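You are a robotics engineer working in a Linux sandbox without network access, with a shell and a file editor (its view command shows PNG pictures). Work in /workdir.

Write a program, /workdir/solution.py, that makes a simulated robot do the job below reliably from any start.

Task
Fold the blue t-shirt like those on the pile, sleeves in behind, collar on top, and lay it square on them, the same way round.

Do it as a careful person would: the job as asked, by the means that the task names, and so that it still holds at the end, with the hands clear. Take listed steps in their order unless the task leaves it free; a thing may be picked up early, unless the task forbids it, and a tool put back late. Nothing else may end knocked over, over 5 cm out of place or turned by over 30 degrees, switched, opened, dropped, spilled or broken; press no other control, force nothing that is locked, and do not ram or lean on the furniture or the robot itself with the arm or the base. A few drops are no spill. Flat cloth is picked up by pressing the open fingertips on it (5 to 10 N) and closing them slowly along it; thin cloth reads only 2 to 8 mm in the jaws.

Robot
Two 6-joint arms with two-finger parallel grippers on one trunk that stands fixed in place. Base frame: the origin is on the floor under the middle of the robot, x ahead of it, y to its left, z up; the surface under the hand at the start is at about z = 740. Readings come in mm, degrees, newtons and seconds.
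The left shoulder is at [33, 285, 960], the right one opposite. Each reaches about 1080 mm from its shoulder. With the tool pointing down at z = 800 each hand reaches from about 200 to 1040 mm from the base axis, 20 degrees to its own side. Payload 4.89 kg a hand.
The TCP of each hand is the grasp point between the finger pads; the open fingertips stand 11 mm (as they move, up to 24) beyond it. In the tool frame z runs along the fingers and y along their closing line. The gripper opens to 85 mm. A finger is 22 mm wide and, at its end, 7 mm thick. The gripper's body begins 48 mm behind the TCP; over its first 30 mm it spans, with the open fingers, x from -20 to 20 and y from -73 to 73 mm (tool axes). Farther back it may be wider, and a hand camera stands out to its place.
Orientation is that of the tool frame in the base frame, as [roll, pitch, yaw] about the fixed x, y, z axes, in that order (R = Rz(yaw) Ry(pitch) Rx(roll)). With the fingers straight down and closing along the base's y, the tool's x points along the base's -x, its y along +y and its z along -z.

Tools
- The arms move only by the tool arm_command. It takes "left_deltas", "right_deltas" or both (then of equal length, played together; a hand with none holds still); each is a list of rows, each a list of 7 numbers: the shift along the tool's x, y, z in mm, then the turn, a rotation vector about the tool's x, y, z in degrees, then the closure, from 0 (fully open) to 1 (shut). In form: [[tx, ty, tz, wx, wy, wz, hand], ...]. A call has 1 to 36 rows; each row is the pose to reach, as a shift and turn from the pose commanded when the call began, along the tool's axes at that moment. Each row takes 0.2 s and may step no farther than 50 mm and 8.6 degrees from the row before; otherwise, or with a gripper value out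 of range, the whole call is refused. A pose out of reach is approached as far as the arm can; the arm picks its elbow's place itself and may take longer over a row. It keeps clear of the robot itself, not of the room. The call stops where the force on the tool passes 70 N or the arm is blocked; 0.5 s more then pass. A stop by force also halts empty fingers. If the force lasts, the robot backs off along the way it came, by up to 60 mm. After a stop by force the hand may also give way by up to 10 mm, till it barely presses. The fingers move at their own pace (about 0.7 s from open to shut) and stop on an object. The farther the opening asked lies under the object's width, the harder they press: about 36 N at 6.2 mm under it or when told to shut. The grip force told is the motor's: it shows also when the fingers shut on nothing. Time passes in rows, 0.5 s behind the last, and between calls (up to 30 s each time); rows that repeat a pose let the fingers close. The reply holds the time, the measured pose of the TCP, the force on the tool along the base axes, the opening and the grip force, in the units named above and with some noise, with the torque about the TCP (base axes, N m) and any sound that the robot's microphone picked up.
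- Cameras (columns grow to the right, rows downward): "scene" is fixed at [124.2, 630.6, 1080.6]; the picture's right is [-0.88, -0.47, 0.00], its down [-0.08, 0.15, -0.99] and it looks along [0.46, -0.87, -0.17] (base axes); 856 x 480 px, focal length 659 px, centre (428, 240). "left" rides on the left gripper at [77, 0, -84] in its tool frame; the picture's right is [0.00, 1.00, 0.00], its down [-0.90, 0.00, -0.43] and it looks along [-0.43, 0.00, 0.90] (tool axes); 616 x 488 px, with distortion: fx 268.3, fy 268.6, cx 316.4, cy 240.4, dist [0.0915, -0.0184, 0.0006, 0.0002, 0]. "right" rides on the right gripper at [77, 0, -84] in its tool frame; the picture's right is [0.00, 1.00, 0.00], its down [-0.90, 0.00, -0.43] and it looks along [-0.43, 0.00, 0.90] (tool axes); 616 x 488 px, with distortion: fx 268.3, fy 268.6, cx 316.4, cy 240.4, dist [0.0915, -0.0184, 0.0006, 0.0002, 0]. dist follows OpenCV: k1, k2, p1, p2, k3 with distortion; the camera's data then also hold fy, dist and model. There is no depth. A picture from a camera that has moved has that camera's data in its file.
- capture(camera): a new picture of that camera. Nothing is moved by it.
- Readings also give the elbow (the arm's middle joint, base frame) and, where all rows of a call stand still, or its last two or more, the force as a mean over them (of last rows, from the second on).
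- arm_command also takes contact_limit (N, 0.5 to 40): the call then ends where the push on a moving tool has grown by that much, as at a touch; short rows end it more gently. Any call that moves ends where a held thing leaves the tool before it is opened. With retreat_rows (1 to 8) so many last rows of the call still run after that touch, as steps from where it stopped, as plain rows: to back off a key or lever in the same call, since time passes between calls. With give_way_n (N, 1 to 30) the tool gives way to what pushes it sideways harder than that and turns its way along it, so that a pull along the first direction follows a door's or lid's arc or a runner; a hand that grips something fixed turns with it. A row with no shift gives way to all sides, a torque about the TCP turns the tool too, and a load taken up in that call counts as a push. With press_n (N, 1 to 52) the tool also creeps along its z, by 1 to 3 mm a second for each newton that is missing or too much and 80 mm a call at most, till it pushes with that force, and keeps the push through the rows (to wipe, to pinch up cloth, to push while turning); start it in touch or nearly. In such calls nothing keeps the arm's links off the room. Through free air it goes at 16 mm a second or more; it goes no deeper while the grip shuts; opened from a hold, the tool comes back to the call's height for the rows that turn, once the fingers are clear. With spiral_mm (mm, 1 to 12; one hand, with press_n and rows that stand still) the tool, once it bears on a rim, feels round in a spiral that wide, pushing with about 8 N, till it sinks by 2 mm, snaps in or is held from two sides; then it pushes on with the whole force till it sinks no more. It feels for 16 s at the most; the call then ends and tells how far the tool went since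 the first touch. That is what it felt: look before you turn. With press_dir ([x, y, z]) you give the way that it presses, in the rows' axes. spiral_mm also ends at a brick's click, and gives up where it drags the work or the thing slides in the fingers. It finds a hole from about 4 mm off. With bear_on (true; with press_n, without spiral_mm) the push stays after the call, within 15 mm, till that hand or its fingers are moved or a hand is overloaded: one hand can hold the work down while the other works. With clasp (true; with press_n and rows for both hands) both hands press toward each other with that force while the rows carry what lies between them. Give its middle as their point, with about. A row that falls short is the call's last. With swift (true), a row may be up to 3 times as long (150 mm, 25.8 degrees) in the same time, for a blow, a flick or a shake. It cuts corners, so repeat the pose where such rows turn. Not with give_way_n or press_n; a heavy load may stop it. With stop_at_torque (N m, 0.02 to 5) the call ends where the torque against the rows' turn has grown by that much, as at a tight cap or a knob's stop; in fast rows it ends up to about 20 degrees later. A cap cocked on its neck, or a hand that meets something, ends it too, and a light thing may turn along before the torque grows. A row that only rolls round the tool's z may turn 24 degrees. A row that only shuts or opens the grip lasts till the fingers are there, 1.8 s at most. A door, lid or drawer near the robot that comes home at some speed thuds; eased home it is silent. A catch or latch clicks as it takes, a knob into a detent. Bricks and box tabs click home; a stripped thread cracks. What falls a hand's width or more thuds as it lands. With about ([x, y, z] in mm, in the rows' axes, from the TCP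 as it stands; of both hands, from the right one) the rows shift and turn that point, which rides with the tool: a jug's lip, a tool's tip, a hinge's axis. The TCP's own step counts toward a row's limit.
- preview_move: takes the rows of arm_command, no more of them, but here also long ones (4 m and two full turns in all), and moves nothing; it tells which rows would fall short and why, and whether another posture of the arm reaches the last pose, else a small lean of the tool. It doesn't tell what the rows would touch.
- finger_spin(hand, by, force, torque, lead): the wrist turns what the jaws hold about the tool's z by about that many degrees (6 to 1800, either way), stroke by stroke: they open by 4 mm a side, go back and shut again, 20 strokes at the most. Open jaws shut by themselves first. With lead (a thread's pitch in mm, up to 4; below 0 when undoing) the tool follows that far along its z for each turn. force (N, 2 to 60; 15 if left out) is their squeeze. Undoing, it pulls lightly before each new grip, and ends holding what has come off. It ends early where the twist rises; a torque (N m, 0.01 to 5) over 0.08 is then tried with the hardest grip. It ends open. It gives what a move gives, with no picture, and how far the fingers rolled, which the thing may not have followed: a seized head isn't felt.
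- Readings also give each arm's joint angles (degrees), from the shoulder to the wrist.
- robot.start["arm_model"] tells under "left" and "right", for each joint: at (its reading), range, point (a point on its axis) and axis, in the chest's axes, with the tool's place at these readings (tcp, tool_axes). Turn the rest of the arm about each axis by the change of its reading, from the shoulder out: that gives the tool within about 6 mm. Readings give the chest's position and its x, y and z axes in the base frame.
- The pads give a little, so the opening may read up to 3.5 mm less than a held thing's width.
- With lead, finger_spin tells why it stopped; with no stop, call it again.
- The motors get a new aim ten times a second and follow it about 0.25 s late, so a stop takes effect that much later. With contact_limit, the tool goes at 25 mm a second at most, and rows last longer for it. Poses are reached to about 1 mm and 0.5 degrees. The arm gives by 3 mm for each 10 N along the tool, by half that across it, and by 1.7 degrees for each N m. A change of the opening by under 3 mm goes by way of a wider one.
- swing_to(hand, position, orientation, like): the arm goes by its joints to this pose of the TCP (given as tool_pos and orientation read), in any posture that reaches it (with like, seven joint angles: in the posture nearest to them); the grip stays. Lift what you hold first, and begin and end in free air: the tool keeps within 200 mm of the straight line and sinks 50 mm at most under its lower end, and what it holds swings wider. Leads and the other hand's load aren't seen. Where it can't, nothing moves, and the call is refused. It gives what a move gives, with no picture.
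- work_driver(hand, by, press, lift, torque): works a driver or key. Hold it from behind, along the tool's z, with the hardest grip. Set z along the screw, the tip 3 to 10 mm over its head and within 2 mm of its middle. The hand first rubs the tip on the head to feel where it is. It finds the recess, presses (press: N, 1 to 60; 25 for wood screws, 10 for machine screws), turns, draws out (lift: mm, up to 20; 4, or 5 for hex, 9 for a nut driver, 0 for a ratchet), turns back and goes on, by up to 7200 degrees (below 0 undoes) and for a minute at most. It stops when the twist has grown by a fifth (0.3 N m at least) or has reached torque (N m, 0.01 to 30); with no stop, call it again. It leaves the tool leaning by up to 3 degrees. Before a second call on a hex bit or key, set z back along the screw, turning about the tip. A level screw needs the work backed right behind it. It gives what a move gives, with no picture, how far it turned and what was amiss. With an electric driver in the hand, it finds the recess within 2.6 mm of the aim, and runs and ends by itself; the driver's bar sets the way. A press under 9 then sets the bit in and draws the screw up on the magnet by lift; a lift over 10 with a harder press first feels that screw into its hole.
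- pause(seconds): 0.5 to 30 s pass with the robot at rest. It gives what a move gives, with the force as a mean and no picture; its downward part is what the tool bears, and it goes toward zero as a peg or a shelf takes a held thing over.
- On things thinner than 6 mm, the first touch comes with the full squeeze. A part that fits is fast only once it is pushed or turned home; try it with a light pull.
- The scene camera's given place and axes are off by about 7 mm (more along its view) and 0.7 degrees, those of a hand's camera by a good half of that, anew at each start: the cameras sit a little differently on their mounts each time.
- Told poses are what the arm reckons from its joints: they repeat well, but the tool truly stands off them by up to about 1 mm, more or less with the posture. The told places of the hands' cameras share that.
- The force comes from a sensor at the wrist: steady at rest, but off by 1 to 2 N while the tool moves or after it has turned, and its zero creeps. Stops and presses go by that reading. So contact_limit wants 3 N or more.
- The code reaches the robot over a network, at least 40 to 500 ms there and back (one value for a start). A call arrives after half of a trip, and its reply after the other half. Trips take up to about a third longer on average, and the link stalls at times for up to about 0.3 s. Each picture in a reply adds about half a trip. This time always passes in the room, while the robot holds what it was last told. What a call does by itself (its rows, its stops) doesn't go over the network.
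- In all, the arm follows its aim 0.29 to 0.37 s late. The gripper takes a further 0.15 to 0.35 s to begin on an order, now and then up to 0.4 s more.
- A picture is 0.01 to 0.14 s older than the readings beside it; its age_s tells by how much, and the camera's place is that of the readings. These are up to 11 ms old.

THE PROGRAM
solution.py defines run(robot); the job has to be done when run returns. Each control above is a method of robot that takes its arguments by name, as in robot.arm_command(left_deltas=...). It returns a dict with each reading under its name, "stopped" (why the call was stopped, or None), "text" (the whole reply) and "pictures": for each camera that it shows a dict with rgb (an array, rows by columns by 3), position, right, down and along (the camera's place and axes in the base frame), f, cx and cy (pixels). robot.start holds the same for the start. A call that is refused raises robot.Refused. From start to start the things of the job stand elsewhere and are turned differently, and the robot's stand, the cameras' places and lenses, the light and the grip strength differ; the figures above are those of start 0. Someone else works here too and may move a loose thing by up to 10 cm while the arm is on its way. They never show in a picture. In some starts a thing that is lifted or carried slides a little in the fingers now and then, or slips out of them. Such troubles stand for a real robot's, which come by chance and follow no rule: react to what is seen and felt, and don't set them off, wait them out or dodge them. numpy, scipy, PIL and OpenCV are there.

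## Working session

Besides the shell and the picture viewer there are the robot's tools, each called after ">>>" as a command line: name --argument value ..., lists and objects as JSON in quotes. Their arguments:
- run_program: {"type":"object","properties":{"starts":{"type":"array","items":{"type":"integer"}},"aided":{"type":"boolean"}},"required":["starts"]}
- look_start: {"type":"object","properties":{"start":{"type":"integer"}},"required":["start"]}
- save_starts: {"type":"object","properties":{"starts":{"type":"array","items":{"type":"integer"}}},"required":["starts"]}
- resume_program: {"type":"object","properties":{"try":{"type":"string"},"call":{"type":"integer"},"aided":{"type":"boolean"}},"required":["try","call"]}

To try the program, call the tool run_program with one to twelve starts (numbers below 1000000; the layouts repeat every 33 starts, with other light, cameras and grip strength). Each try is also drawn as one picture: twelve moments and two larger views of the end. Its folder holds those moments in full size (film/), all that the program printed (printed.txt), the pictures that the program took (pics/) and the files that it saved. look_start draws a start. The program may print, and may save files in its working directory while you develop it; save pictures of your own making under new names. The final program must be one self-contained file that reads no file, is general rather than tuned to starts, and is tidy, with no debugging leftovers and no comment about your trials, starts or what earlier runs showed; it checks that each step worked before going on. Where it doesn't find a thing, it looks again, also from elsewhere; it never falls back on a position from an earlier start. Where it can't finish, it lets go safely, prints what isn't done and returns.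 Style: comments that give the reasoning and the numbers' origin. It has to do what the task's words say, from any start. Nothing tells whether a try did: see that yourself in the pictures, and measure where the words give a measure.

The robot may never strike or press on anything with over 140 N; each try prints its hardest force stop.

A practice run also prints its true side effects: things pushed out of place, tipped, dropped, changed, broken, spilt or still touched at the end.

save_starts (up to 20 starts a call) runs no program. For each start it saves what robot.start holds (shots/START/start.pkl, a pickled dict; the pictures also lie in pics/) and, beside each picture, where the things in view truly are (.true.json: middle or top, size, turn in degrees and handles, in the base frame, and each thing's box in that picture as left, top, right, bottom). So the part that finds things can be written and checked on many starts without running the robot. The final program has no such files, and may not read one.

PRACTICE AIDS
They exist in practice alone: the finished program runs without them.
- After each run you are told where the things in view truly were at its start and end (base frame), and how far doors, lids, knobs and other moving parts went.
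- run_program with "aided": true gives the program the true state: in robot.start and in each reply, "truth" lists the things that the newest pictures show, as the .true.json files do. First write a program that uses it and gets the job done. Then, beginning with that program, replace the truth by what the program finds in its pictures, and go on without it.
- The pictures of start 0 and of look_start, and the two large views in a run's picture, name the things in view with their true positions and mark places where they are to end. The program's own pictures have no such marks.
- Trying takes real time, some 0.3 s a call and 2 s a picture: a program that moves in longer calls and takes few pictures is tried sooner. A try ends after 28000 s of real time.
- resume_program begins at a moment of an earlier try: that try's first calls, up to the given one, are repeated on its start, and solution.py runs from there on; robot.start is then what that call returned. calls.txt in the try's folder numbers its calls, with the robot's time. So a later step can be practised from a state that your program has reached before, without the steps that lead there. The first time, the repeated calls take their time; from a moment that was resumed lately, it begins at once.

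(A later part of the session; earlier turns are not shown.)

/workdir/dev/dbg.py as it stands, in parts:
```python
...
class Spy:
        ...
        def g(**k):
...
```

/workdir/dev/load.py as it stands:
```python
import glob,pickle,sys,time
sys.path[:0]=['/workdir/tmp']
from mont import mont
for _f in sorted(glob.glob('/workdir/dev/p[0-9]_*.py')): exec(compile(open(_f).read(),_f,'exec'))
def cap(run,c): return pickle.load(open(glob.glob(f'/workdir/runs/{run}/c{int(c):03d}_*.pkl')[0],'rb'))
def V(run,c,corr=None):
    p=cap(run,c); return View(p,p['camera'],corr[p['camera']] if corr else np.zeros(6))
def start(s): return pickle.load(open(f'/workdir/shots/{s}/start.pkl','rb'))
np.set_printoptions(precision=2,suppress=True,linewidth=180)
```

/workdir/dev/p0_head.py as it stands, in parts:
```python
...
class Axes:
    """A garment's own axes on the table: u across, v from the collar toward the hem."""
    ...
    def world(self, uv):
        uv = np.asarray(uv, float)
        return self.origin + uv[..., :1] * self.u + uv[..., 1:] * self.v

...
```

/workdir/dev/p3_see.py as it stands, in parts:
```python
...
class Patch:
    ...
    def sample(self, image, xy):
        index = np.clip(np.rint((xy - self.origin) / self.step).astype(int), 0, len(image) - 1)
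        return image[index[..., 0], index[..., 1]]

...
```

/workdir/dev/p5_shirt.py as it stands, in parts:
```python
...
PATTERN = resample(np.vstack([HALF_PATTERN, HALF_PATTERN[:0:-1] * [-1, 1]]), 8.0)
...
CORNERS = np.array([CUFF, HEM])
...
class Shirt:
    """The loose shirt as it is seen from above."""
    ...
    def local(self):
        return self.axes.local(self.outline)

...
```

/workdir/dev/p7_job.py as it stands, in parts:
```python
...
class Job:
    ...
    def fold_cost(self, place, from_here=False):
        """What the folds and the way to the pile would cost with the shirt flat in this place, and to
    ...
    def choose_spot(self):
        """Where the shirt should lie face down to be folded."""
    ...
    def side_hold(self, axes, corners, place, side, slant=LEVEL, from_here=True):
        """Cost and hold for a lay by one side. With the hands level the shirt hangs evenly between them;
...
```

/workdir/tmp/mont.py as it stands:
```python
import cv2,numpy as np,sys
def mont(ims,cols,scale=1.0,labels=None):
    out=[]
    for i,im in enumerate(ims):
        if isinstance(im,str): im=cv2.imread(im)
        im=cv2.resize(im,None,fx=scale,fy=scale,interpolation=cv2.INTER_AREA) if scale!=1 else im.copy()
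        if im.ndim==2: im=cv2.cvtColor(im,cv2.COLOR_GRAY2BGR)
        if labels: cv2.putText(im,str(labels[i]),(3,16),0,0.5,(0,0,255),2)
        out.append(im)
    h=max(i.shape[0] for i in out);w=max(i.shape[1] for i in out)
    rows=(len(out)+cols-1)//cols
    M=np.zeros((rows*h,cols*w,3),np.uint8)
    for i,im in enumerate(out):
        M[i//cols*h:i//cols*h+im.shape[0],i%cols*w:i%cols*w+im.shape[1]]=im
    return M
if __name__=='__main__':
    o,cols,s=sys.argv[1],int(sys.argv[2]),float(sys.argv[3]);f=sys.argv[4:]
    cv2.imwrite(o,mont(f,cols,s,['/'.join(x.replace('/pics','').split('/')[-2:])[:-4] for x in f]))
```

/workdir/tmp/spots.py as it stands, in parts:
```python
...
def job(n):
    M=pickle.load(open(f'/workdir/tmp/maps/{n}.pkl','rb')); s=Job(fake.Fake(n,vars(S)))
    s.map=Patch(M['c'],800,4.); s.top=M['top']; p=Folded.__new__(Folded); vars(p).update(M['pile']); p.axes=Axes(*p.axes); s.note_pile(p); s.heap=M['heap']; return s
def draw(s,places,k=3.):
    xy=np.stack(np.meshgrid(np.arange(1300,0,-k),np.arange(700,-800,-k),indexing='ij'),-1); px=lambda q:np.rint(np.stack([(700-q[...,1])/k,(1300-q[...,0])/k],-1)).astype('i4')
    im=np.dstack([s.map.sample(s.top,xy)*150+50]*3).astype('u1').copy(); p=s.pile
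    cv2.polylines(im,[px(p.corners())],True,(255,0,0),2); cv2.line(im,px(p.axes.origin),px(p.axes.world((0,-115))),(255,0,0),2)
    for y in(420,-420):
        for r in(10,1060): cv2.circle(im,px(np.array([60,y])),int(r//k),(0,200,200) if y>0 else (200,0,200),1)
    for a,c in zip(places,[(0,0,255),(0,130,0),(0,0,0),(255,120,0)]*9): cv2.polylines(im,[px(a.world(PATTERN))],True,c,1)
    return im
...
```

View /workdir/tmp/a.png

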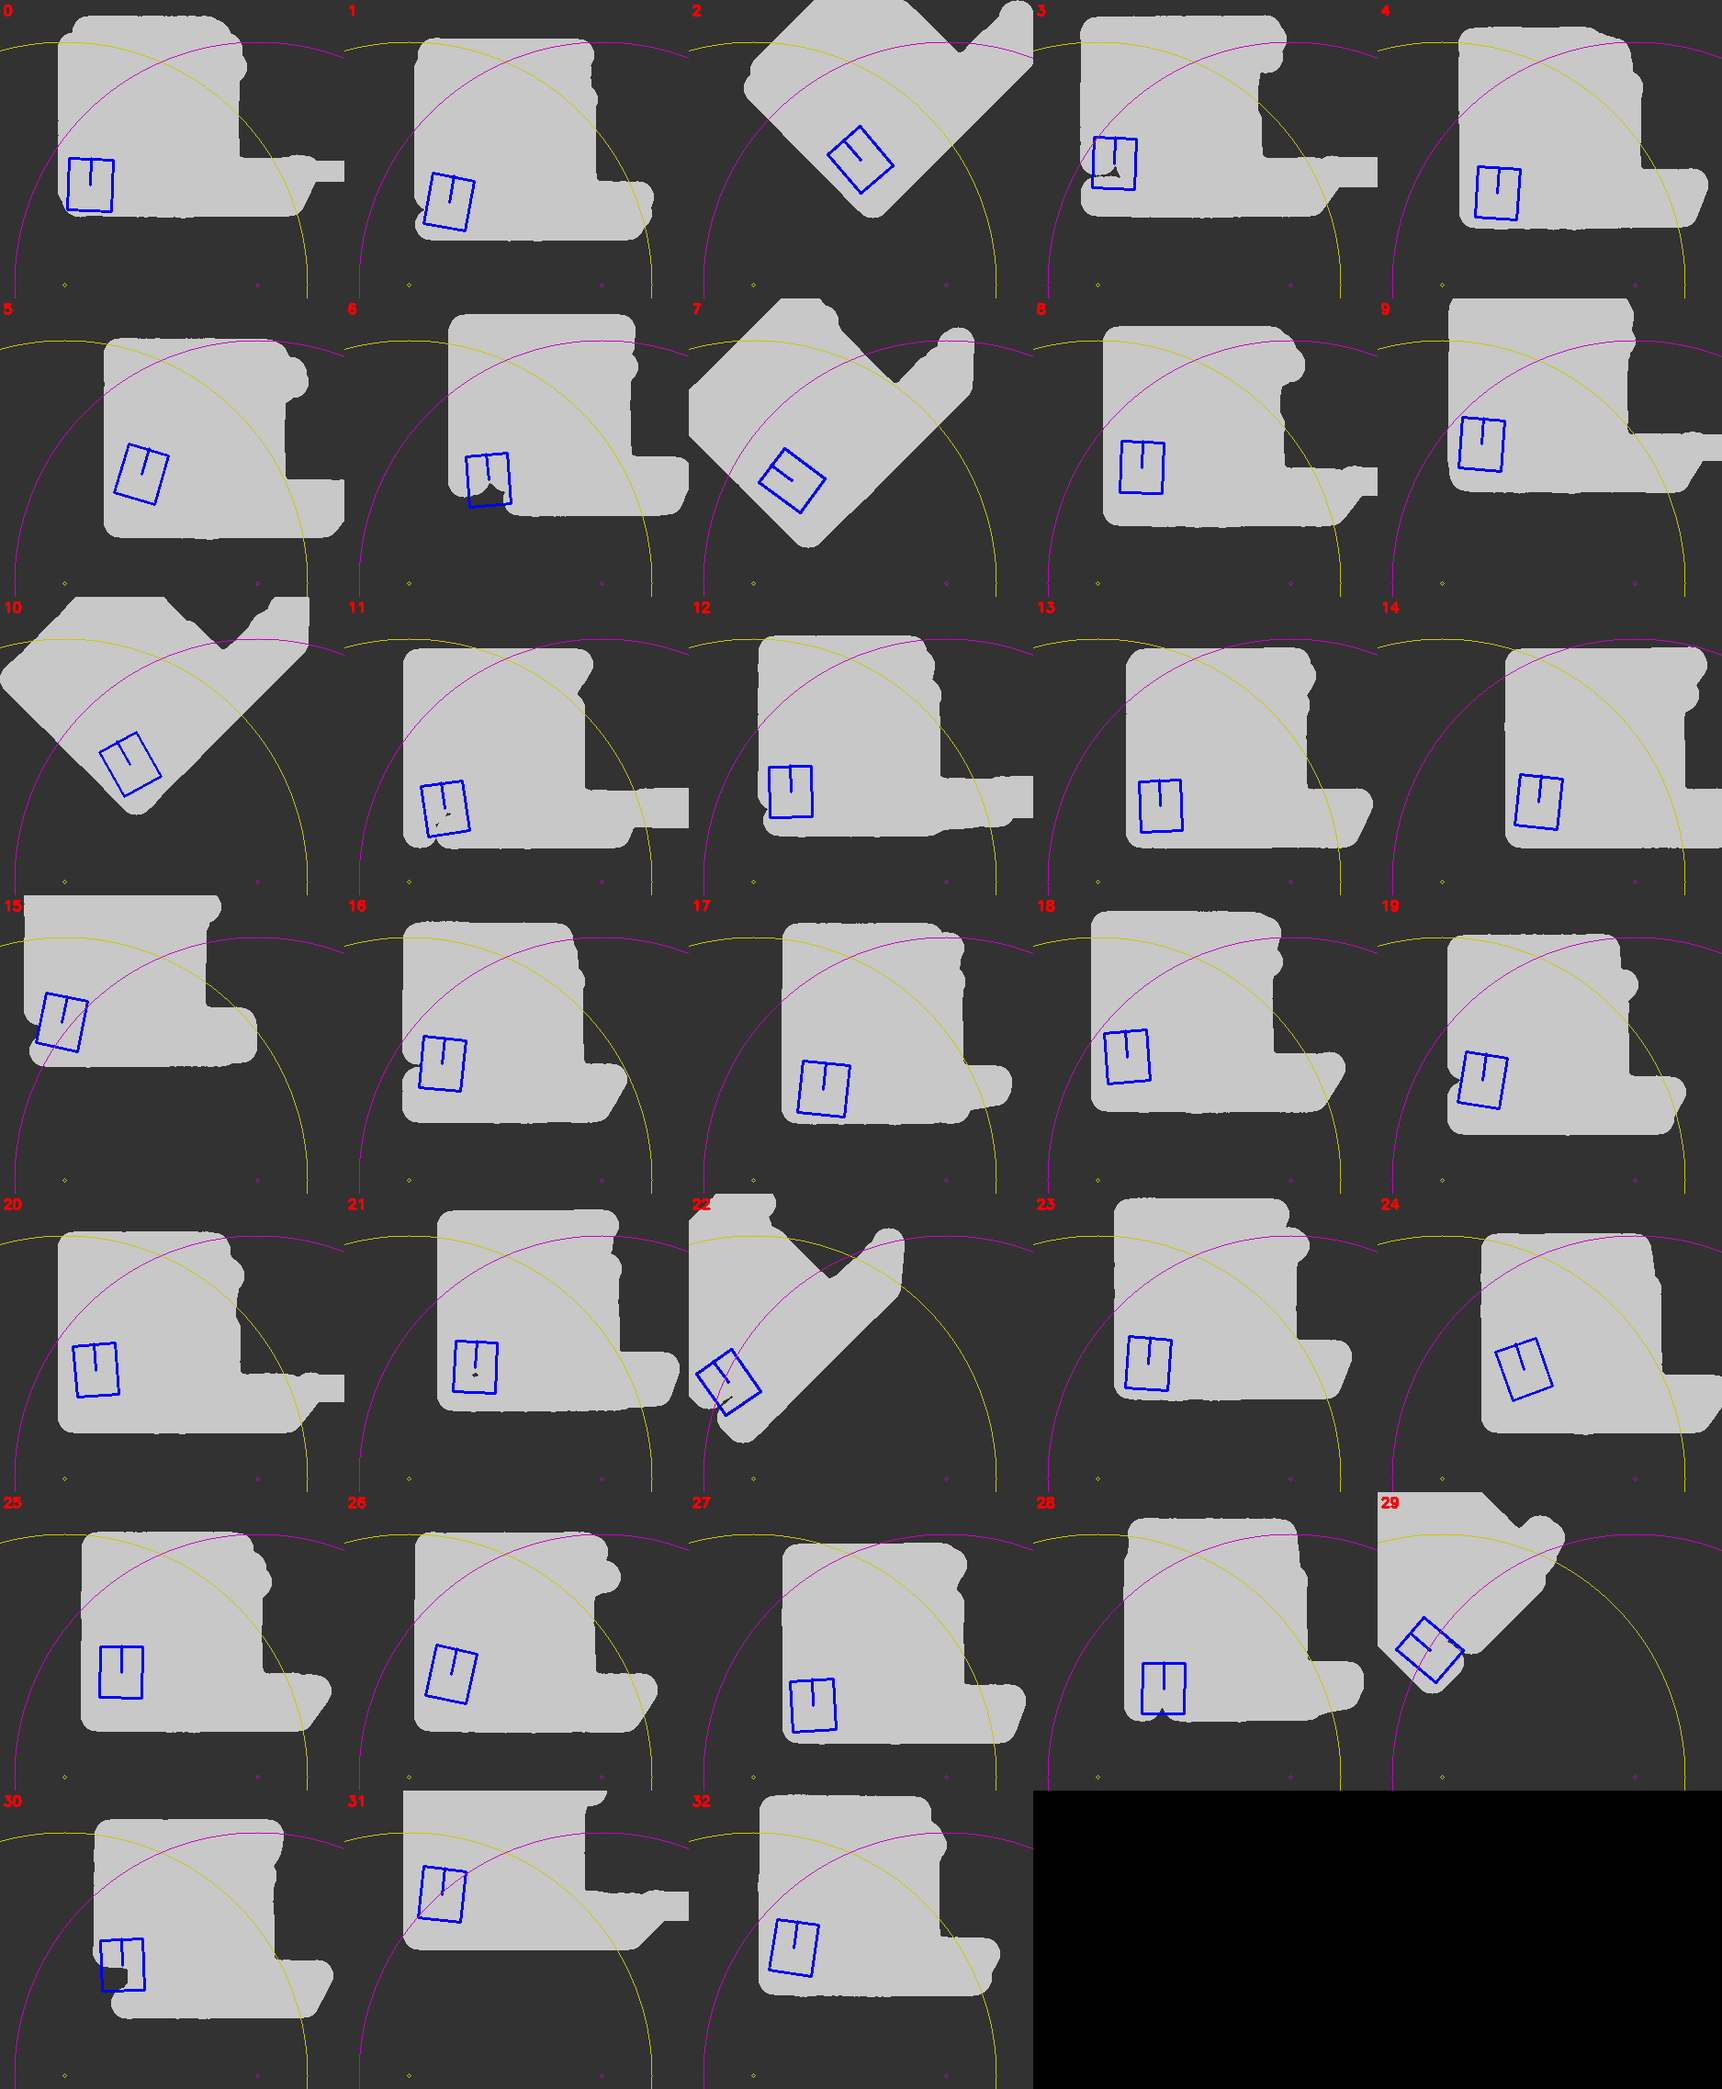

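```bash
cd /workdir/tmp; for s in 499 502 504 509 525; do echo == $s; grep '^#wr\|^#shirt\|^#lay' ../runs/036_start$s/log.txt | awk '/#wr/{w=$2} /#lay/{l=$2} /#shirt/{printf "%s %s/%s/wr%s  ", l,$7,$11,w; l=""}'; echo; done; rm -f a.png; python3 seq.py a.png 300 6 2,3,4,5,6,7 036_start499 036_start502 036_start504 036_start509; python3 foldtab.py 035 036 | cut -c1-200 | tail -50
```

```text
== 499
 0.234/296/wr26.2   0.833/78/wr21.0  B 1.004/28/wr9.8   1.014/23/wr8.9  A 0.977/32/wr12.5   1.018/13/wr9.5   0.757/164/wr9.5   0.525/164/wr9.5   0.530/165/wr9.5   0.267/227/wr9.5  
== 502
 0.227/299/wr34.0   0.835/76/wr31.3  B 0.986/15/wr17.3   0.989/24/wr14.2   0.997/19/wr19.3  A 1.016/14/wr9.5   0.726/165/wr9.5   0.493/165/wr9.5   0.502/162/wr9.5   0.262/225/wr9.5  
== 504
 0.233/290/wr26.4   0.787/77/wr20.9  B 0.983/23/wr12.5   1.003/25/wr8.9  A 0.972/27/wr51.4  B 0.935/63/wr19.2   0.937/27/wr23.4   0.991/17/wr16.2  
== 509
 0.229/298/wr28.8   0.822/85/wr23.5  B 0.883/42/wr33.6   0.947/48/wr16.4   0.927/32/wr20.5  A 0.993/20/wr71.2  B 0.999/12/wr14.5   0.752/158/wr14.5   0.556/158/wr14.5  
== 525
 0.232/299/wr28.0   0.805/78/wr26.0  B 0.934/43/wr12.7   0.901/42/wr28.4   0.990/17/wr11.7   0.751/154/wr11.7   0.511/157/wr11.7   0.524/156/wr11.7   0.263/233/wr11.7  
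512 A1 cuff 243 112 way   0 g 2.0 end -22 lean   0   0 yaw -30 mv  0 | 82 83 84 87 83
453 A1 cuff 241 107 way  12 g 2.3 end -19 lean  19   0 yaw -31 mv  1 | 83 83 83 79 65
441 A1 cuff 244 107 way   0 g 3.1 end -23 lean   0   0 yaw -31 mv  1 | 82 84 81 75 70
449 B2 cuff 239 104 way   0 g 3.6 end -18 lean   0   0 yaw -29 mv  0 | 91 84 85 83 79
475 B2 cuff 239 118 way   0 g 3.1 end -18 lean   4   0 yaw -29 mv  0 | 87 85 78 68 65
451 B1 cuff 241  98 way   0 g 3.2 end -19 lean   0   0 yaw -29 mv  4 | 89 85 73 58 70
502 A1 cuff 243 102 way   0 g 3.2 end -20 lean   0  -6 yaw -31 mv  5 | 87 85 79 78 65
451 A2 cuff 250 117 way  24 g 2.4 end -30 lean  22   0 yaw -34 mv -4 | 83 85 89 93 91
422 A1 cuff 247 108 way   0 g 3.2 end -27 lean   0   0 yaw -32 mv  3 | 83 86 88 88 80
499 A1 cuff 241 104 way   0 g 2.8 end -16 lean   0   0 yaw -29 mv  1 | 84 86 85 84 83
503 A1 cuff 247 102 way   0 g 2.4 end -22 lean   0   0 yaw -32 mv  0 | 85 86 86 83 77
519 A1 cuff 247 110 way  12 g 2.1 end -24 lean  15   0 yaw -31 mv  0 | 86 86 87 88 88
475 A1 cuff 247 104 way   0 g 2.8 end -25 lean   0   0 yaw -30 mv  1 | 88 87 86 86 71
459 A1 cuff 240 109 way   0 g 3.3 end -19 lean   0   0 yaw -30 mv  2 | 87 87 84 80 71
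449 A1 cuff 243 115 way   0 g 2.8 end -22 lean   0   0 yaw -32 mv  1 | 87 89 84 78 72
421 B2 cuff 245 104 way   0 g 3.0 end -25 lean   0   0 yaw -34 mv  2 | 88 89 92 96 87
436 B2 cuff 242 102 way   0 g 2.9 end -20 lean  -4  -5 yaw -29 mv -2 | 87 89 90 88 82
508 A1 cuff 247 109 way   0 g 2.4 end -22 lean   0   0 yaw -32 mv  0 | 89 90 91 94 81
500 A1 cuff 246 117 way   0 g 2.4 end -22 lean  -4   0 yaw -32 mv  1 | 88 90 86 89 79
422 B2 cuff 246 111 way   0 g 2.3 end -26 lean   0   0 yaw -31 mv  0 | 91 91 86 73 73
459 B2 cuff 248 106 way   0 g 2.7 end -26 lean   0   0 yaw -33 mv  0 | 90 91 94 96 95
441 B2 cuff 238  96 way   0 g 2.9 end -18 lean   3   0 yaw -28 mv  0 | 90 91 92 90 88
509 A1 cuff 244 117 way   0 g 3.1 end -21 lean   0   0 yaw -31 mv  0 | 91 91 92 92 89
501 A1 cuff 249 113 way   0 g 2.4 end -25 lean   0   0 yaw -33 mv  0 | 91 92 94 90 75
421 A1 cuff 242 109 way   0 g 3.3 end -21 lean   0   0 yaw -33 mv  1 | 91 92 90 83 64
436 A1 cuff 244 109 way   0 g 2.9 end -22 lean   0   0 yaw -33 mv  2 | 92 92 90 83 69
453 B2 cuff 242 102 way   0 g 2.9 end -21 lean   0   0 yaw -31 mv -2 | 91 92 93 82 78
520 A1 cuff 245 111 way   0 g 2.5 end -19 lean   0   0 yaw -31 mv  0 | 90 93 93 89 77
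508 B2 cuff 241  93 way   0 g 2.4 end -16 lean   0   0 yaw -29 mv  0 | 96 93 82 66 64
525 B2 cuff 248 104 way   0 g 2.3 end -22 lean   0   0 yaw -34 mv -2 | 95 93 93 87 76
448 B2 cuff 243  98 way   0 g 2.6 end -22 lean   0   0 yaw -29 mv  0 | 92 94 94 94 91
448 A1 cuff 245 109 way   0 g 2.6 end -24 lean   0   0 yaw -31 mv  0 | 94 94 92 87 82
478 A1 cuff 242 109 way   0 g 2.5 end -19 lean   0   0 yaw -28 mv  0 | 97 95 86 79 81
525 A1 cuff 244 106 way   0 g 2.3 end -19 lean   0   0 yaw -32 mv  0 | 95 95 95 90 79
502 B2 cuff 245 108 way   0 g 2.9 end -21 lean  -8   3 yaw -31 mv  0 | 92 95 97 95 89
520 B2 cuff 250 117 way   0 g 2.5 end -25 lean   0   0 yaw -34 mv -3 | 94 96 95 94 88
478 B2 cuff 242 107 way   0 g 2.9 end -19 lean -12   0 yaw -31 mv  0 | 92 96 98 92 88
501 B2 cuff 235  99 way   0 g 2.8 end -11 lean   0   0 yaw -28 mv  0 | 95 96 94 90 75
512 B2 cuff 251 109 way   0 g 2.4 end -30 lean   0   0 yaw -33 mv -3 | 97 96 94 82 75
519 B2 cuff 242  96 way   0 g 2.9 end -19 lean   0   0 yaw -27 mv  0 | 93 97 97 97 92
500 B2 cuff 239 101 way   0 g 2.8 end -14 lean   0   0 yaw -29 mv  0 | 97 97 94 92 86
499 B2 cuff 247 104 way   0 g 2.8 end -22 lean   0   0 yaw -32 mv  0 | 95 97 96 95 90
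509 B2 cuff 237 107 way   0 g 2.3 end -13 lean   0   0 yaw -28 mv  0 | 97 99 101 102 104
503 B2 cuff 241 106 way   0 g 3.2 end -16 lean   0   0 yaw -31 mv  0 | 98 100 98 91 84
479 A1 cuff 244 108 way   0 g 2.7 end  -1 lean   0   0 yaw -31 mv  1 | 101 100 99 95 86
479 B2 cuff 249 111 way   0 g 2.7 end  -6 lean   0   0 yaw -33 mv  0 | 101 102 104 105 105
```

View /workdir/tmp/a.png

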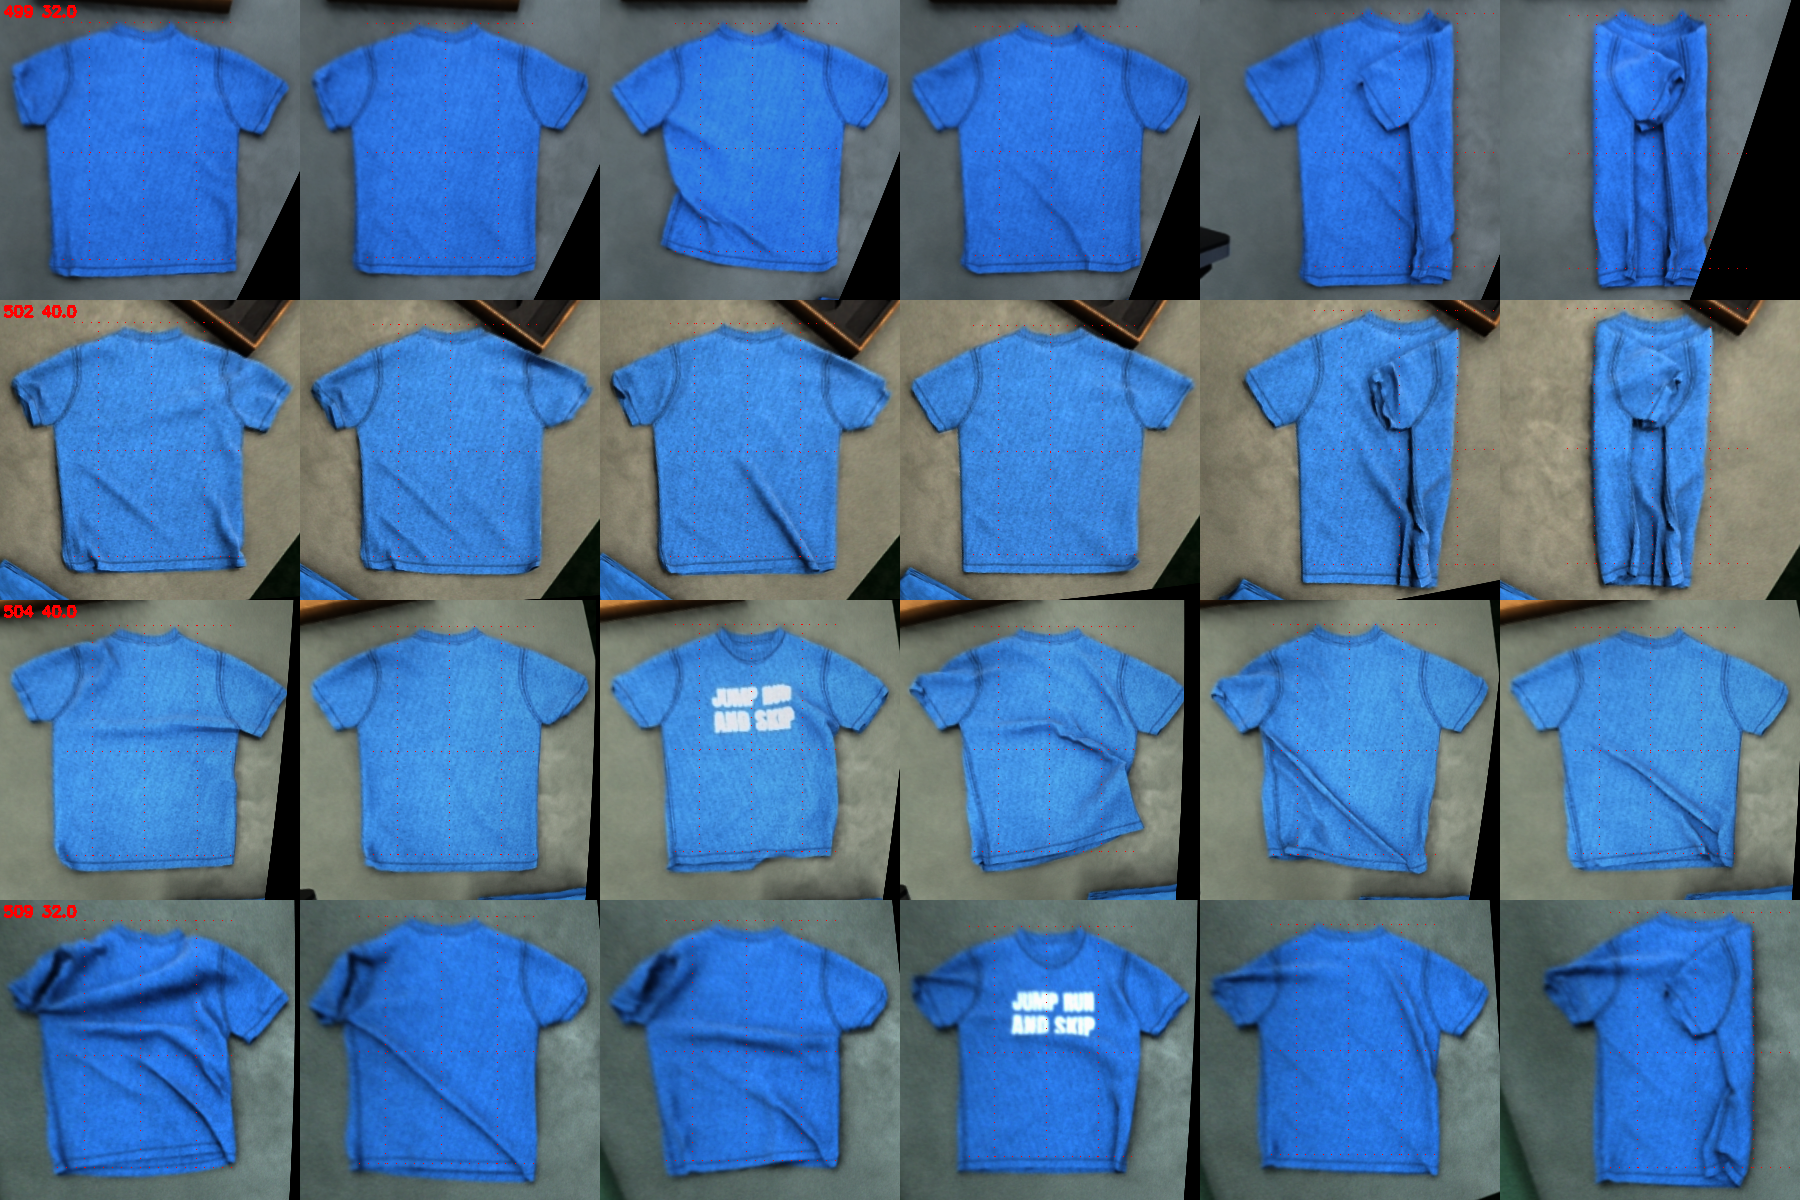

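```bash
cd /workdir/dev; cat p5_shirt.py p4_scene.py; cat ../tmp/laytab.py | head -20
```

```text
# Half the outline of such a shirt lying flat, (u, v) in mm as measured from above: back of the
# neck, collar point, shoulder, the cuff's two corners, armpit, hem corner.
HALF_PATTERN = np.array([(0, 10), (25, 8), (46, 0), (58, 13), (100, 30), (150, 50),
                         (205, 77), (252, 115), (199, 193), (157, 182), (157, 432)], float)
PATTERN = resample(np.vstack([HALF_PATTERN, HALF_PATTERN[:0:-1] * [-1, 1]]), 8.0)
CUFF, ARMPIT, HEM = HALF_PATTERN[[7, 9, 10]]
CORNERS = np.array([CUFF, HEM])


def align(model, outline, axes, mutual=False, scale=15.0):
    """Shift and turn `axes` until the `model` points (in these axes) lie on the outline; points
    more than about `scale` off count little. Gives the axes and the mean distance left."""
    on_outline, on_model = cKDTree(outline), cKDTree(model)
    for _ in range(25):
        a, b = model, outline[on_outline.query(axes.world(model))[1]]
        if mutual:
            a, b = np.vstack([a, model[on_model.query(axes.local(outline))[1]]]), np.vstack([b, outline])
        gaps = np.linalg.norm(axes.world(a) - b, axis=1)
        weights = 1 / (1 + (gaps / scale) ** 2)
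        from_middle, to_middle = np.average(a, 0, weights), np.average(b, 0, weights)
        a, b = axes.world(a) - axes.world(from_middle), b - to_middle
        collar = axes.collar + np.degrees(np.arctan2(weights @ cross(a, b), weights @ (a * b).sum(1)))
        axes = Axes(Axes(to_middle, collar).world(-from_middle), collar)
    return axes, np.minimum(gaps, 50).mean()


class Shirt:
    """The loose shirt as it is seen from above."""

    def __init__(self, outline, face_up, axes=None):
        self.outline, self.face_up, self.axes = outline, face_up, axes
        self.middle = (outline.min(0) + outline.max(0)) / 2
        self.spread = area_of(outline) / area_of(PATTERN)
        if axes is None:
            guesses = [centred(PATTERN, outline.mean(0), collar) for collar in range(0, 360, 15)]
            fits = [align(PATTERN, outline[::2], guess, True) for guess in guesses]
            self.axes, self.misfit = min(fits, key=lambda fit: fit[1] + 0.1 * self.stray_notches(fit[0]))
            if self.misfit < 10:        # nearly flat: the body alone gives the axes, wherever the sleeves lie
                self.axes = align(PATTERN[abs(PATTERN[:, 0]) <= HEM[0]], outline, self.axes, scale=6.0)[0]

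    def stray_notches(self, axes):
        """How far the outline's notches lie from the armpits: this tells a side from the hem."""
        before, after = np.roll(self.outline, 8, 0), np.roll(self.outline, -8, 0)
        depth = np.maximum(cross(unit(after - before), self.outline - before), 0.01)
        off = np.linalg.norm(abs(axes.local(self.outline)) - ARMPIT, axis=1)
        return np.average(np.minimum(off, 200), weights=depth ** 3)

    def local(self):
        return self.axes.local(self.outline)

    def extreme(self, direction, v_range=(-np.inf, np.inf)):
        """The outline's farthest point in a direction, in the shirt's axes."""
        points = self.local()
        outside = abs(points[:, 1] - np.clip(points[:, 1], *v_range))
        return points[np.argmax(points @ direction - 10 * outside)]

    def edge(self, start, direction):
        """Where the ray from `start` last leaves the outline, in the shirt's axes."""
        start, direction = np.array(start, float), np.array(direction, float)
        points = self.local() - start
        along, off = points @ direction, abs(cross(points, direction))
        return start + direction * along[off < off.min() + 3].max()

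    def corners(self, side):
        """The cuff's upper corner and the hem's corner on one side, in the shirt's axes."""
        return np.array([self.extreme((side, -0.15), (20, 230)), self.extreme((side, 1))])

    def side_length(self, side):
        """From cuff to hem corner: 330 mm on a flat shirt."""
        return np.linalg.norm(np.diff(self.corners(side), axis=0))

    def disorder(self, side):
        """How far the two corners of a side lie from where a flat shirt has them, in sum."""
        return np.linalg.norm(abs(self.corners(side)) - CORNERS, axis=1).sum()

    def flaw(self):
        """How far the outline strays from the flat shirt's, at worst."""
        points = self.local()
        return max(cKDTree(points).query(PATTERN)[0].max(), cKDTree(PATTERN).query(points)[0].max())

    def wrinkles(self, views):
        """How much the body's shading varies over 10 to 30 mm, per mille; the knit alone gives about 9."""
        patch = Patch(self.middle, 300, 2.0)
        body = (abs(self.axes.local(patch.xy) - (0, 230)) < (130, 160)).all(-1)
        total, count = 0.0, 0
        for view in views:
            image, seen = view.from_above(patch, 4.0)
            red, seen = np.log(image[..., 0] + 12.0), cv2.erode(seen.astype("u1"), disc(8))
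            total, count = total + seen * (cv2.GaussianBlur(red, (0, 0), 2) - cv2.GaussianBlur(red, (0, 0), 6)), count + seen
        return 1000 * (total / np.maximum(count, 1))[body].std()

    def tips(self):
        """The two points of the outline that lie farthest apart."""
        apart = np.linalg.norm(self.outline[:, None] - self.outline, axis=-1)
        return self.outline[list(np.unravel_index(apart.argmax(), apart.shape))]

    def outward(self, tip):
        """The direction in which a corner of the outline points."""
        nearby = self.outline[np.linalg.norm(self.outline - tip, axis=1) < 45]
        return bearing(tip - nearby.mean(0) + 5 * unit(tip - self.middle))


def disc(radius):
    return cv2.getStructuringElement(cv2.MORPH_ELLIPSE, (2 * int(radius) + 1,) * 2)


def opened(mask, radius):
    return cv2.morphologyEx(mask.astype("u1"), cv2.MORPH_OPEN, disc(radius)) > 0


def closed(mask, radius):
    return cv2.morphologyEx(mask.astype("u1"), cv2.MORPH_CLOSE, disc(radius)) > 0


def blobs(mask, least):
    labels, count = ndimage.label(mask)
    return [labels == k for k in np.flatnonzero(np.bincount(labels.ravel()) >= least) if k]


def silhouette(views, patch, height):
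    """Where the plane at this height cuts through garments: the cells that (nearly) every view
    that sees them shows as cloth or as print enclosed by cloth. Also the print, and what was seen."""
    seen, cloth, white = (np.zeros(patch.xy.shape[:2]) for _ in range(3))
    for view in views:
        sees, blue, _, bright = view.colours(patch, height)
        solid = sees & ~np.any(blobs(opened(sees & ~blue, 1), 14000 / patch.step ** 2), axis=0)
        solid &= closed(blue, 30 / patch.step)
        seen, cloth, white = seen + sees, cloth + solid, white + (solid & bright)
    return (cloth > 0.8 * seen), (white > 0.5 * seen), seen > 0


def fit_box(outline, angle):
    """The box around an outline, turned like the rectangle that best follows its sides (rounded
    corners and lumps count little there). Gives its axes, from its middle, and (width, length)."""
    def misses(x):
        return (np.abs(Axes(x[:2], x[2]).local(outline)) - x[3:] / 2).max(1)

    guess = np.r_[outline.mean(0), angle, 0.95 * np.ptp(Axes((0, 0), angle).local(outline), axis=0)]
    axes = Axes((0, 0), least_squares(misses, guess, loss="soft_l1", f_scale=2.0).x[2])
    u, v = axes.local(outline).T
    bounds = np.array([np.percentile(u, [5, 95]), [v.min(), v.max()]])
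    return Axes(axes.world(bounds.mean(1)), axes.collar), np.ptp(bounds, axis=1)


class Folded:
    """The top of a stack of folded shirts: middle, the way the collar points, size, height, print."""

    def __init__(self, views, near):
        patch = Patch(near, 200, 2.0)
        inner = np.linalg.norm(patch.xy - near, axis=-1) < 110
        self.height = min(range(10, 130, 3), key=lambda height: self.disagreement(views, near, height))
        # The rounded edges lie about 10 mm lower than the top.
        cloth = opened(silhouette(views, patch, self.height - 10)[0], 2)
        cloth = closed(max(blobs(cloth, 1), key=lambda blob: (blob & inner).sum()), 30)     # print may reach the edge
        self.outline = patch.outline(cloth)
        _, sides, angle = cv2.minAreaRect(self.outline.astype("f4"))
        axes, self.size = fit_box(self.outline, angle + 90 * (sides[1] > sides[0]))
        self.fullness = area_of(self.outline) / self.size.prod()
        # The print is on the chest, so the collar is at the other end.
        self.print = patch.xy[cloth & silhouette(views, patch, self.height)[1]]
        self.axes = Axes(axes.origin, wrap(axes.collar + 180 * (axes.local(self.print)[:, 1].sum() < 0)))

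    @staticmethod
    def disagreement(views, near, height):
        """Laid onto the plane of the top shirt, all views show its print in the same place."""
        patch = Patch(near, 100, 3.0)
        layers = [view.colours(patch, height) for view in views]
        seen, white = sum(layer[0].astype(float) for layer in layers), sum(layer[3].astype(float) for layer in layers)
        return (white * (seen - white)).sum() / max((white * (seen - 1)).sum(), 1)

    def corners(self, margin=0.0):
        signs = np.array([[1, 1], [1, -1], [-1, -1], [-1, 1]])
        return self.axes.world(signs * (self.size / 2 + margin))


def find_pile(views, patch):
    """Of the blue things, the pile is the rectangle with a print on it."""
    cloth = opened(ndimage.binary_fill_holes(silhouette(views, patch, 45.0)[0]), 40 / patch.step)
    stacks = [Folded(views, patch.xy[blob].mean(0)) for blob in blobs(cloth, 15000 / patch.step ** 2)]
    stacks = [s for s in stacks if s.fullness > 0.82 and len(s.print) > 300]
    return max(stacks, key=lambda s: s.fullness, default=None)


def table_top(views, patch, inside):
    """The stretch of table, bare or under cloth, around a point that is known to be on it."""
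    layers = [view.colours(patch, 0.0) for view in views]
    seen = sum(layer[0].astype(int) for layer in layers)
    top = sum((layer[1] | layer[2]).astype(int) for layer in layers) > 0.5 * seen
    top = opened(closed(top | silhouette(views, patch, 0.0)[0], 6 / patch.step), 70 / patch.step)
    labels = ndimage.label(top)[0]
    return top & (labels == patch.sample(labels, inside))


"""laytab.py runs: geometry of each side lay"""
exec(open('/workdir/dev/load.py').read())
import re
rows=[]
for pat in sys.argv[1:]:
  for d in sorted(glob.glob(f'/workdir/runs/{pat}*')):
    L=open(d+'/log.txt').read().split('\n'); cur=None; prev=None
    P=lambda l:np.array([[float(x) for x in m.split()] for m in re.findall(r'\|[LR] p (\S+ \S+ \S+)',l)])
    for i,l in enumerate(L):
        if l.startswith('#spot'): m=re.match(r'#spot (\[.*\]) (\S+)',l); spot=Axes(eval(m[1]),float(m[2]))
        if l.startswith('#hold'):
            cur=dict(cost=float(l.split()[2]),pts=eval(l[l.index('[('):])) if 'lay_by' in l else None
        if cur is not None:
            if l.startswith('#width'): cur['g']=eval(l[7:])
            if l.startswith('#taut'):
                cur['taut']=int(l.split()[2]); cur['hung']=P(L[i-1]); k=i+1
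                while k<len(L)-1 and re.search(r'g \d\.\d \|',L[k+1]): k+=1
                cur['laid']=P(L[k]); cur['rows']=sum(int(x.split()[2]) for x in L[i+1:k+1])
            if l.startswith('#lay'): cur['side']=l[5]
            if l.startswith('#wr'): cur['w']=float(l[4:])
```

```bash
cd /workdir/tmp; cat > fl.py <<'E'
exec(open('/workdir/dev/load.py').read())
import re
for d in sorted(glob.glob('/workdir/runs/03[456]_*')):
    L=open(d+'/log.txt').read().split('\n'); w=None
    for l in L:
        if l.startswith('#wr'): w=float(l[4:])
        if l.startswith('#shirt'):
            n=int(l.split()[1]); s=pickle.load(open(d+'/s%03d.pk'%n,'rb')); sh=Shirt(s['outline'],False,Axes(s['origin'],s['collar']))
            if sh.spread>.975 and 'False' in l:
                p=sh.local(); a=cKDTree(p).query(PATTERN)[0]; b=cKDTree(PATTERN).query(p)[0]; P=np.vstack([PATTERN,p]); g=np.r_[a,b]
                cuff=abs(P[:,0])>175; cor=(P[:,1]>395)&(abs(P[:,0])>120); top=(P[:,1]<70)&~cuff; pit=~cuff&(abs(P[:,1]-185)<30); rest=~(cuff|cor|top|pit)
                print(d[-3:],n,'%.3f wr %s'%(sh.spread,w),'cuff %2.0f corner %2.0f top %2.0f pit %2.0f rest %2.0f'%tuple(g[m].max() for m in(cuff,cor,top,pit,rest)))
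E
python3 fl.py
```

```text
432 53 1.015 wr 9.2 cuff 17 corner  6 top 11 pit 11 rest  6
436 134 0.984 wr 14.2 cuff 10 corner 20 top 12 pit 10 rest 15
445 65 0.994 wr 8.7 cuff  7 corner 14 top  9 pit  6 rest  6
446 65 0.996 wr 13.2 cuff 11 corner 14 top 12 pit 11 rest  8
446 79 1.025 wr 10.1 cuff 11 corner  6 top 11 pit  9 rest  6
446 213 0.990 wr 8.7 cuff 13 corner 12 top 12 pit  8 rest  7
448 71 1.004 wr 13.1 cuff  7 corner 16 top 12 pit  8 rest  9
448 85 0.998 wr 9.0 cuff  9 corner 61 top  7 pit 13 rest 44
448 113 1.027 wr 12.5 cuff 21 corner  6 top 15 pit 12 rest  9
451 96 0.979 wr 12.2 cuff 16 corner 16 top 11 pit 10 rest  9
453 68 0.995 wr 10.6 cuff 13 corner  7 top 10 pit  8 rest  5
454 65 0.991 wr 9.5 cuff 17 corner 13 top  7 pit  9 rest 10
455 95 1.031 wr 7.9 cuff 15 corner  7 top 11 pit 13 rest  8
459 54 1.008 wr 10.6 cuff 21 corner  9 top  8 pit 12 rest  7
421 65 0.998 wr 11.8 cuff 11 corner 14 top  6 pit  9 rest  8
421 79 1.004 wr 13.2 cuff 13 corner  8 top  8 pit  8 rest  5
421 93 0.979 wr 10.9 cuff  9 corner 23 top 10 pit 10 rest 14
422 52 1.001 wr 12.4 cuff 19 corner 11 top  9 pit 10 rest  6
422 66 1.011 wr 11.8 cuff 13 corner  6 top 11 pit  8 rest  6
422 80 1.018 wr 8.3 cuff 10 corner 10 top  7 pit 10 rest  7
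436 71 0.975 wr 15.4 cuff 12 corner 18 top  9 pit  7 rest  9
436 88 0.991 wr 9.8 cuff 25 corner 18 top 10 pit 13 rest  9
441 51 0.995 wr 8.6 cuff 18 corner 11 top  7 pit 10 rest  6
441 65 1.000 wr 9.2 cuff 16 corner 10 top  7 pit  9 rest  6
441 82 1.008 wr 7.8 cuff 14 corner 13 top  8 pit 10 rest  7
448 51 1.017 wr 10.2 cuff 16 corner  6 top  9 pit 10 rest  8
448 65 1.015 wr 8.4 cuff 15 corner  6 top  8 pit 12 rest  8
448 82 1.023 wr 8.5 cuff 17 corner  8 top 10 pit 13 rest  7
449 53 0.982 wr 9.6 cuff 29 corner 10 top  7 pit 13 rest  5
449 67 0.989 wr 8.3 cuff 14 corner 11 top  7 pit 12 rest  5
449 81 0.994 wr 8.2 cuff 18 corner 10 top  8 pit 10 rest  5
451 82 1.010 wr 9.2 cuff 15 corner 12 top  9 pit 12 rest  7
451 96 0.993 wr 9.5 cuff 33 corner  7 top  9 pit 15 rest  7
451 110 1.006 wr 8.9 cuff 20 corner 11 top  9 pit 13 rest  6
453 71 0.992 wr 9.1 cuff 29 corner 14 top  7 pit 13 rest  6
453 88 0.999 wr 9.4 cuff 28 corner 16 top  9 pit 14 rest  6
459 54 1.003 wr 11.8 cuff 18 corner 13 top 10 pit 12 rest  6
459 68 0.989 wr 10.0 cuff  8 corner 13 top  6 pit  7 rest  9
459 85 0.998 wr 10.2 cuff 11 corner 11 top 10 pit  6 rest 11
475 54 1.005 wr 8.2 cuff 30 corner  8 top  7 pit 13 rest  8
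475 71 1.016 wr 7.8 cuff 15 corner 13 top  8 pit 12 rest  9
475 88 1.029 wr 7.3 cuff 11 corner 10 top 10 pit 10 rest  7
478 79 0.984 wr 12.8 cuff 16 corner 13 top  7 pit 10 rest  7
479 79 1.007 wr 20.6 cuff 16 corner 15 top 15 pit 13 rest 14
479 93 1.019 wr 13.3 cuff 13 corner  8 top 13 pit 12 rest  5
499 51 1.004 wr 9.8 cuff 28 corner  8 top 10 pit 10 rest  8
499 65 1.014 wr 8.9 cuff 23 corner  9 top  9 pit  9 rest  6
499 79 0.977 wr 12.5 cuff 10 corner 32 top 10 pit  8 rest 24
499 93 1.018 wr 9.5 cuff 13 corner  8 top  9 pit  9 rest  7
500 51 1.005 wr 11.5 cuff 15 corner 10 top 11 pit 14 rest  7
501 51 1.014 wr 9.1 cuff 18 corner  9 top  9 pit 16 rest 10
502 60 0.986 wr 17.3 cuff 15 corner 13 top  8 pit 14 rest  9
502 77 0.989 wr 14.2 cuff 24 corner 15 top  7 pit 11 rest  5
502 94 0.997 wr 19.3 cuff 19 corner 12 top  8 pit 10 rest  6
502 111 1.016 wr 9.5 cuff 12 corner 14 top 10 pit  9 rest  7
503 51 1.005 wr 9.6 cuff 14 corner 13 top  8 pit 13 rest  7
504 51 0.983 wr 12.5 cuff 23 corner 18 top 10 pit 19 rest  8
504 65 1.003 wr 8.9 cuff 25 corner 12 top  8 pit 12 rest  6
504 127 0.991 wr 16.2 cuff  9 corner 17 top 10 pit 10 rest  9
508 54 1.003 wr 9.1 cuff 14 corner  8 top  9 pit 12 rest  6
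509 119 0.999 wr 14.5 cuff 12 corner 10 top  8 pit  7 rest  7
512 65 1.007 wr 9.5 cuff  9 corner  6 top 10 pit 10 rest  7
519 54 1.002 wr 12.0 cuff 12 corner 11 top  8 pit  8 rest  7
520 65 1.004 wr 9.4 cuff 11 corner  7 top  8 pit 10 rest  5
525 79 0.990 wr 11.7 cuff 12 corner 17 top 13 pit  8 rest 10
```

```bash
cd /workdir/tmp; cat dry2.py; cat > hard.py <<'E'
import sys; a=sys.argv[1:]; sys.argv=['x']
exec(open('spots.py').read().split("if __name__")[0])
n=int(a[0]); s=job(n); t=time.time()
Job.last_steps=lambda s,a:(); Job.guess_last_steps=lambda s,a:0
s.choose_spot(); p=s.spot
print(n,np.round(p.origin),p.collar,'room',s.map.sample(s.room,p.world(PATTERN)).min(),'lay',[round(s.side_hold(p,CORNERS*[-k,1],p,k,from_here=False)[0]) for k in(1,-1)],'fold',s.fold_cost(p),'cpu',round(time.time()-t))
cv2.imwrite(f'h{n}.png',draw(s,[p]))
E
export OMP_NUM_THREADS=1; echo 2 10 22 29 15 31 | xargs -n1 -P2 python3 hard.py; rm -f a.png; python3 -c "
from mont import mont; import cv2
N='2 10 22 29 15 31'.split(); cv2.imwrite('a.png',mont([cv2.imread(f'h{n}.png') for n in N],3,1,N))"
```

```text
"""dry2.py layouts...: plan the whole job with made-up outlines"""
import sys,os; sys.path[:0]=['/workdir','/workdir/dev']
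import solution as S,fake,numpy as np,pickle,time,traceback
from solution import *
def clip(o,lo,hi): return resample(np.clip(o,lo,hi),4)
d='/workdir/runs/022_start0/'; import glob
_s=pickle.load(open(sorted(glob.glob(d+'s[0-9]*.pk'))[1],'rb')); _p=np.array(pickle.load(open(sorted(glob.glob(d+'h*.pk'))[0],'rb'))['pts'][1][1])[:,:2]; _a=bearing(_p[0]-_p[1])+90; O1=Axes(_p.mean(0),_s['collar']+wrap(_a-_s['collar'],180)).local(_s['outline'])
os.makedirs(f'/tmp/dry{os.getpid()}'); os.chdir(f'/tmp/dry{os.getpid()}')
for n in map(int,sys.argv[1:]):
    if os.path.exists('log.txt'): os.remove('log.txt')
    rng=np.random.default_rng([n,int(os.environ.get('SEED',0))]); M=pickle.load(open(f'/workdir/tmp/maps/{n}.pkl','rb')); W={'o':M['heap'],'stage':0}
    def survey(s):
        s.map=Patch(M['c'],800,4.); s.top=M['top']; p=Folded.__new__(Folded); vars(p).update(M['pile']); p.axes=Axes(*p.axes); s.note_pile(p); s.shirt_near=W['o'].mean(0)
    def put_down(s,hold,*a,**k):
        PD(s,hold,*a,**k); mid=np.mean([s.body.tip(h)[:2] for h in HANDS],0); names=[f.name for f in traceback.extract_stack()]
        if 'lay_by_side' in names:
            sh=Shirt(W['o'],False); W['up']=W.get('up',False)!=(np.sign(sh.axes.local(W['down'])[0])!=np.sign(s.spot.local(mid)[0]))
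        if 'open_out' in names:
            W['o']=Axes(mid-25*hold.forward,bearing(hold.forward)).world(O1)
        elif 'lay_by_hem' in names or 'lay_by_side' in names: e=rng.normal(size=3)*[8,9,4]*('SEED' in os.environ); W['a']=Axes(Axes(s.spot.world(e[:2]+[0,216]),s.spot.collar+e[2]).world((0,-216)),s.spot.collar+e[2]); W['l']=resample(PATTERN,4); W['o']=W['a'].world(W['l'])
        elif 'hang_and_lay' in names: sd=np.sign(W['a'].local(mid)[0]); W['a']=Axes(W['a'].world((sd*20,6)),W['a'].collar); W['o']=W['a'].world(W['l'])
        elif 'turn_over' in names:
            f=W['a'].local(W['a'].origin+hold.forward)
            e=fold_line(W['l'][:,1],184); z=0*e; W['l']=clip(W['l'],np.c_[-e if f[0]>.7 else z-999,z-9],np.c_[e if f[0]<-.7 else z+999,z+(222 if f[1]<-.7 else 999)]); W['o']=W['a'].world(W['l'])
    if 'PD' not in globals(): PD=Job.put_down; TK=Job.take
    def take(s,hold): TK(s,hold); W['down']=np.mean([s.body.tip(h)[:2] for h in HANDS],0)
    Job.take=take
    Job.survey=survey; Job.put_down=put_down; Job.pictures=lambda s:[0]
    def see(s,near,d=560,h=4):
        if not s.view(near,d): print('  !! no view')
        return W['o'],W.get('up',False)
    Job.see_shirt=see; Job.see_pile=lambda s:s.pile; Job.check_unmoved=lambda *a:None
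    Shirt.wrinkles=lambda s,v:9.; Dev.faults=lambda s:[]
    if 'DN' not in globals(): DN=Job.slide
    def dn(s,sh,place,pts): W['o']=place.world(sh.axes.local(W['o'])); W['a']=Axes(place.world(sh.axes.local(W['a'].origin)),W['a'].collar+place.collar-sh.axes.collar); LOG('#hold draw @%d'%place.collar); return DN(s,sh,place,pts)
    Job.slide=dn
    t=time.time()
    try: S.run(fake.Fake(n,vars(S)))
    except Exception as e: print('  EXC',traceback.format_exc()[-400:] if not isinstance(e,Setback) else e)
    L=open('log.txt').read().split('\n')
    print(n,'%.0fs'%(time.time()-t),*[l[6:] for l in L if l.startswith('#spot')],*[l.split()[2] for l in L if l.startswith('#hold')],[w for l in L for w in l.split() if w.startswith('t=')][-1])
    [print('   ',l[:230]) for l in [l for l in L if l.startswith('#why')][:2]]
os.system(f'rm -rf /tmp/dry{os.getpid()}')
2 [ 694. -118.] 140.0 room -4.0 lay [2824, 27] fold (np.float64(124.32075047514064), <solution.Axes object at 0x7f8abbeb0c20>) cpu 50
22 [612. 104.] 230.0 room 44.721359549995796 lay [21, 30] fold (np.float64(25.138554353441098), None) cpu 9
10 [ 822. -309.] 260.0 room 4.0 lay [16, 370] fold (np.float64(89.2081628347851), None) cpu 62
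15 [ 804. -170.] 260.0 room 20.0 lay [13, 1551] fold (np.float64(85.24701414670223), <solution.Axes object at 0x7fded4549b00>) cpu 39
29 [703. 131.] 240.0 room -56.568542494923804 lay [23, 363] fold (np.float64(75.02835840603), None) cpu 92
31 [782. 174.] 110.0 room -20.396078054371138 lay [1755, 25] fold (np.float64(110.38896285496494), <solution.Axes object at 0x7f12391b0c20>) cpu 78
```

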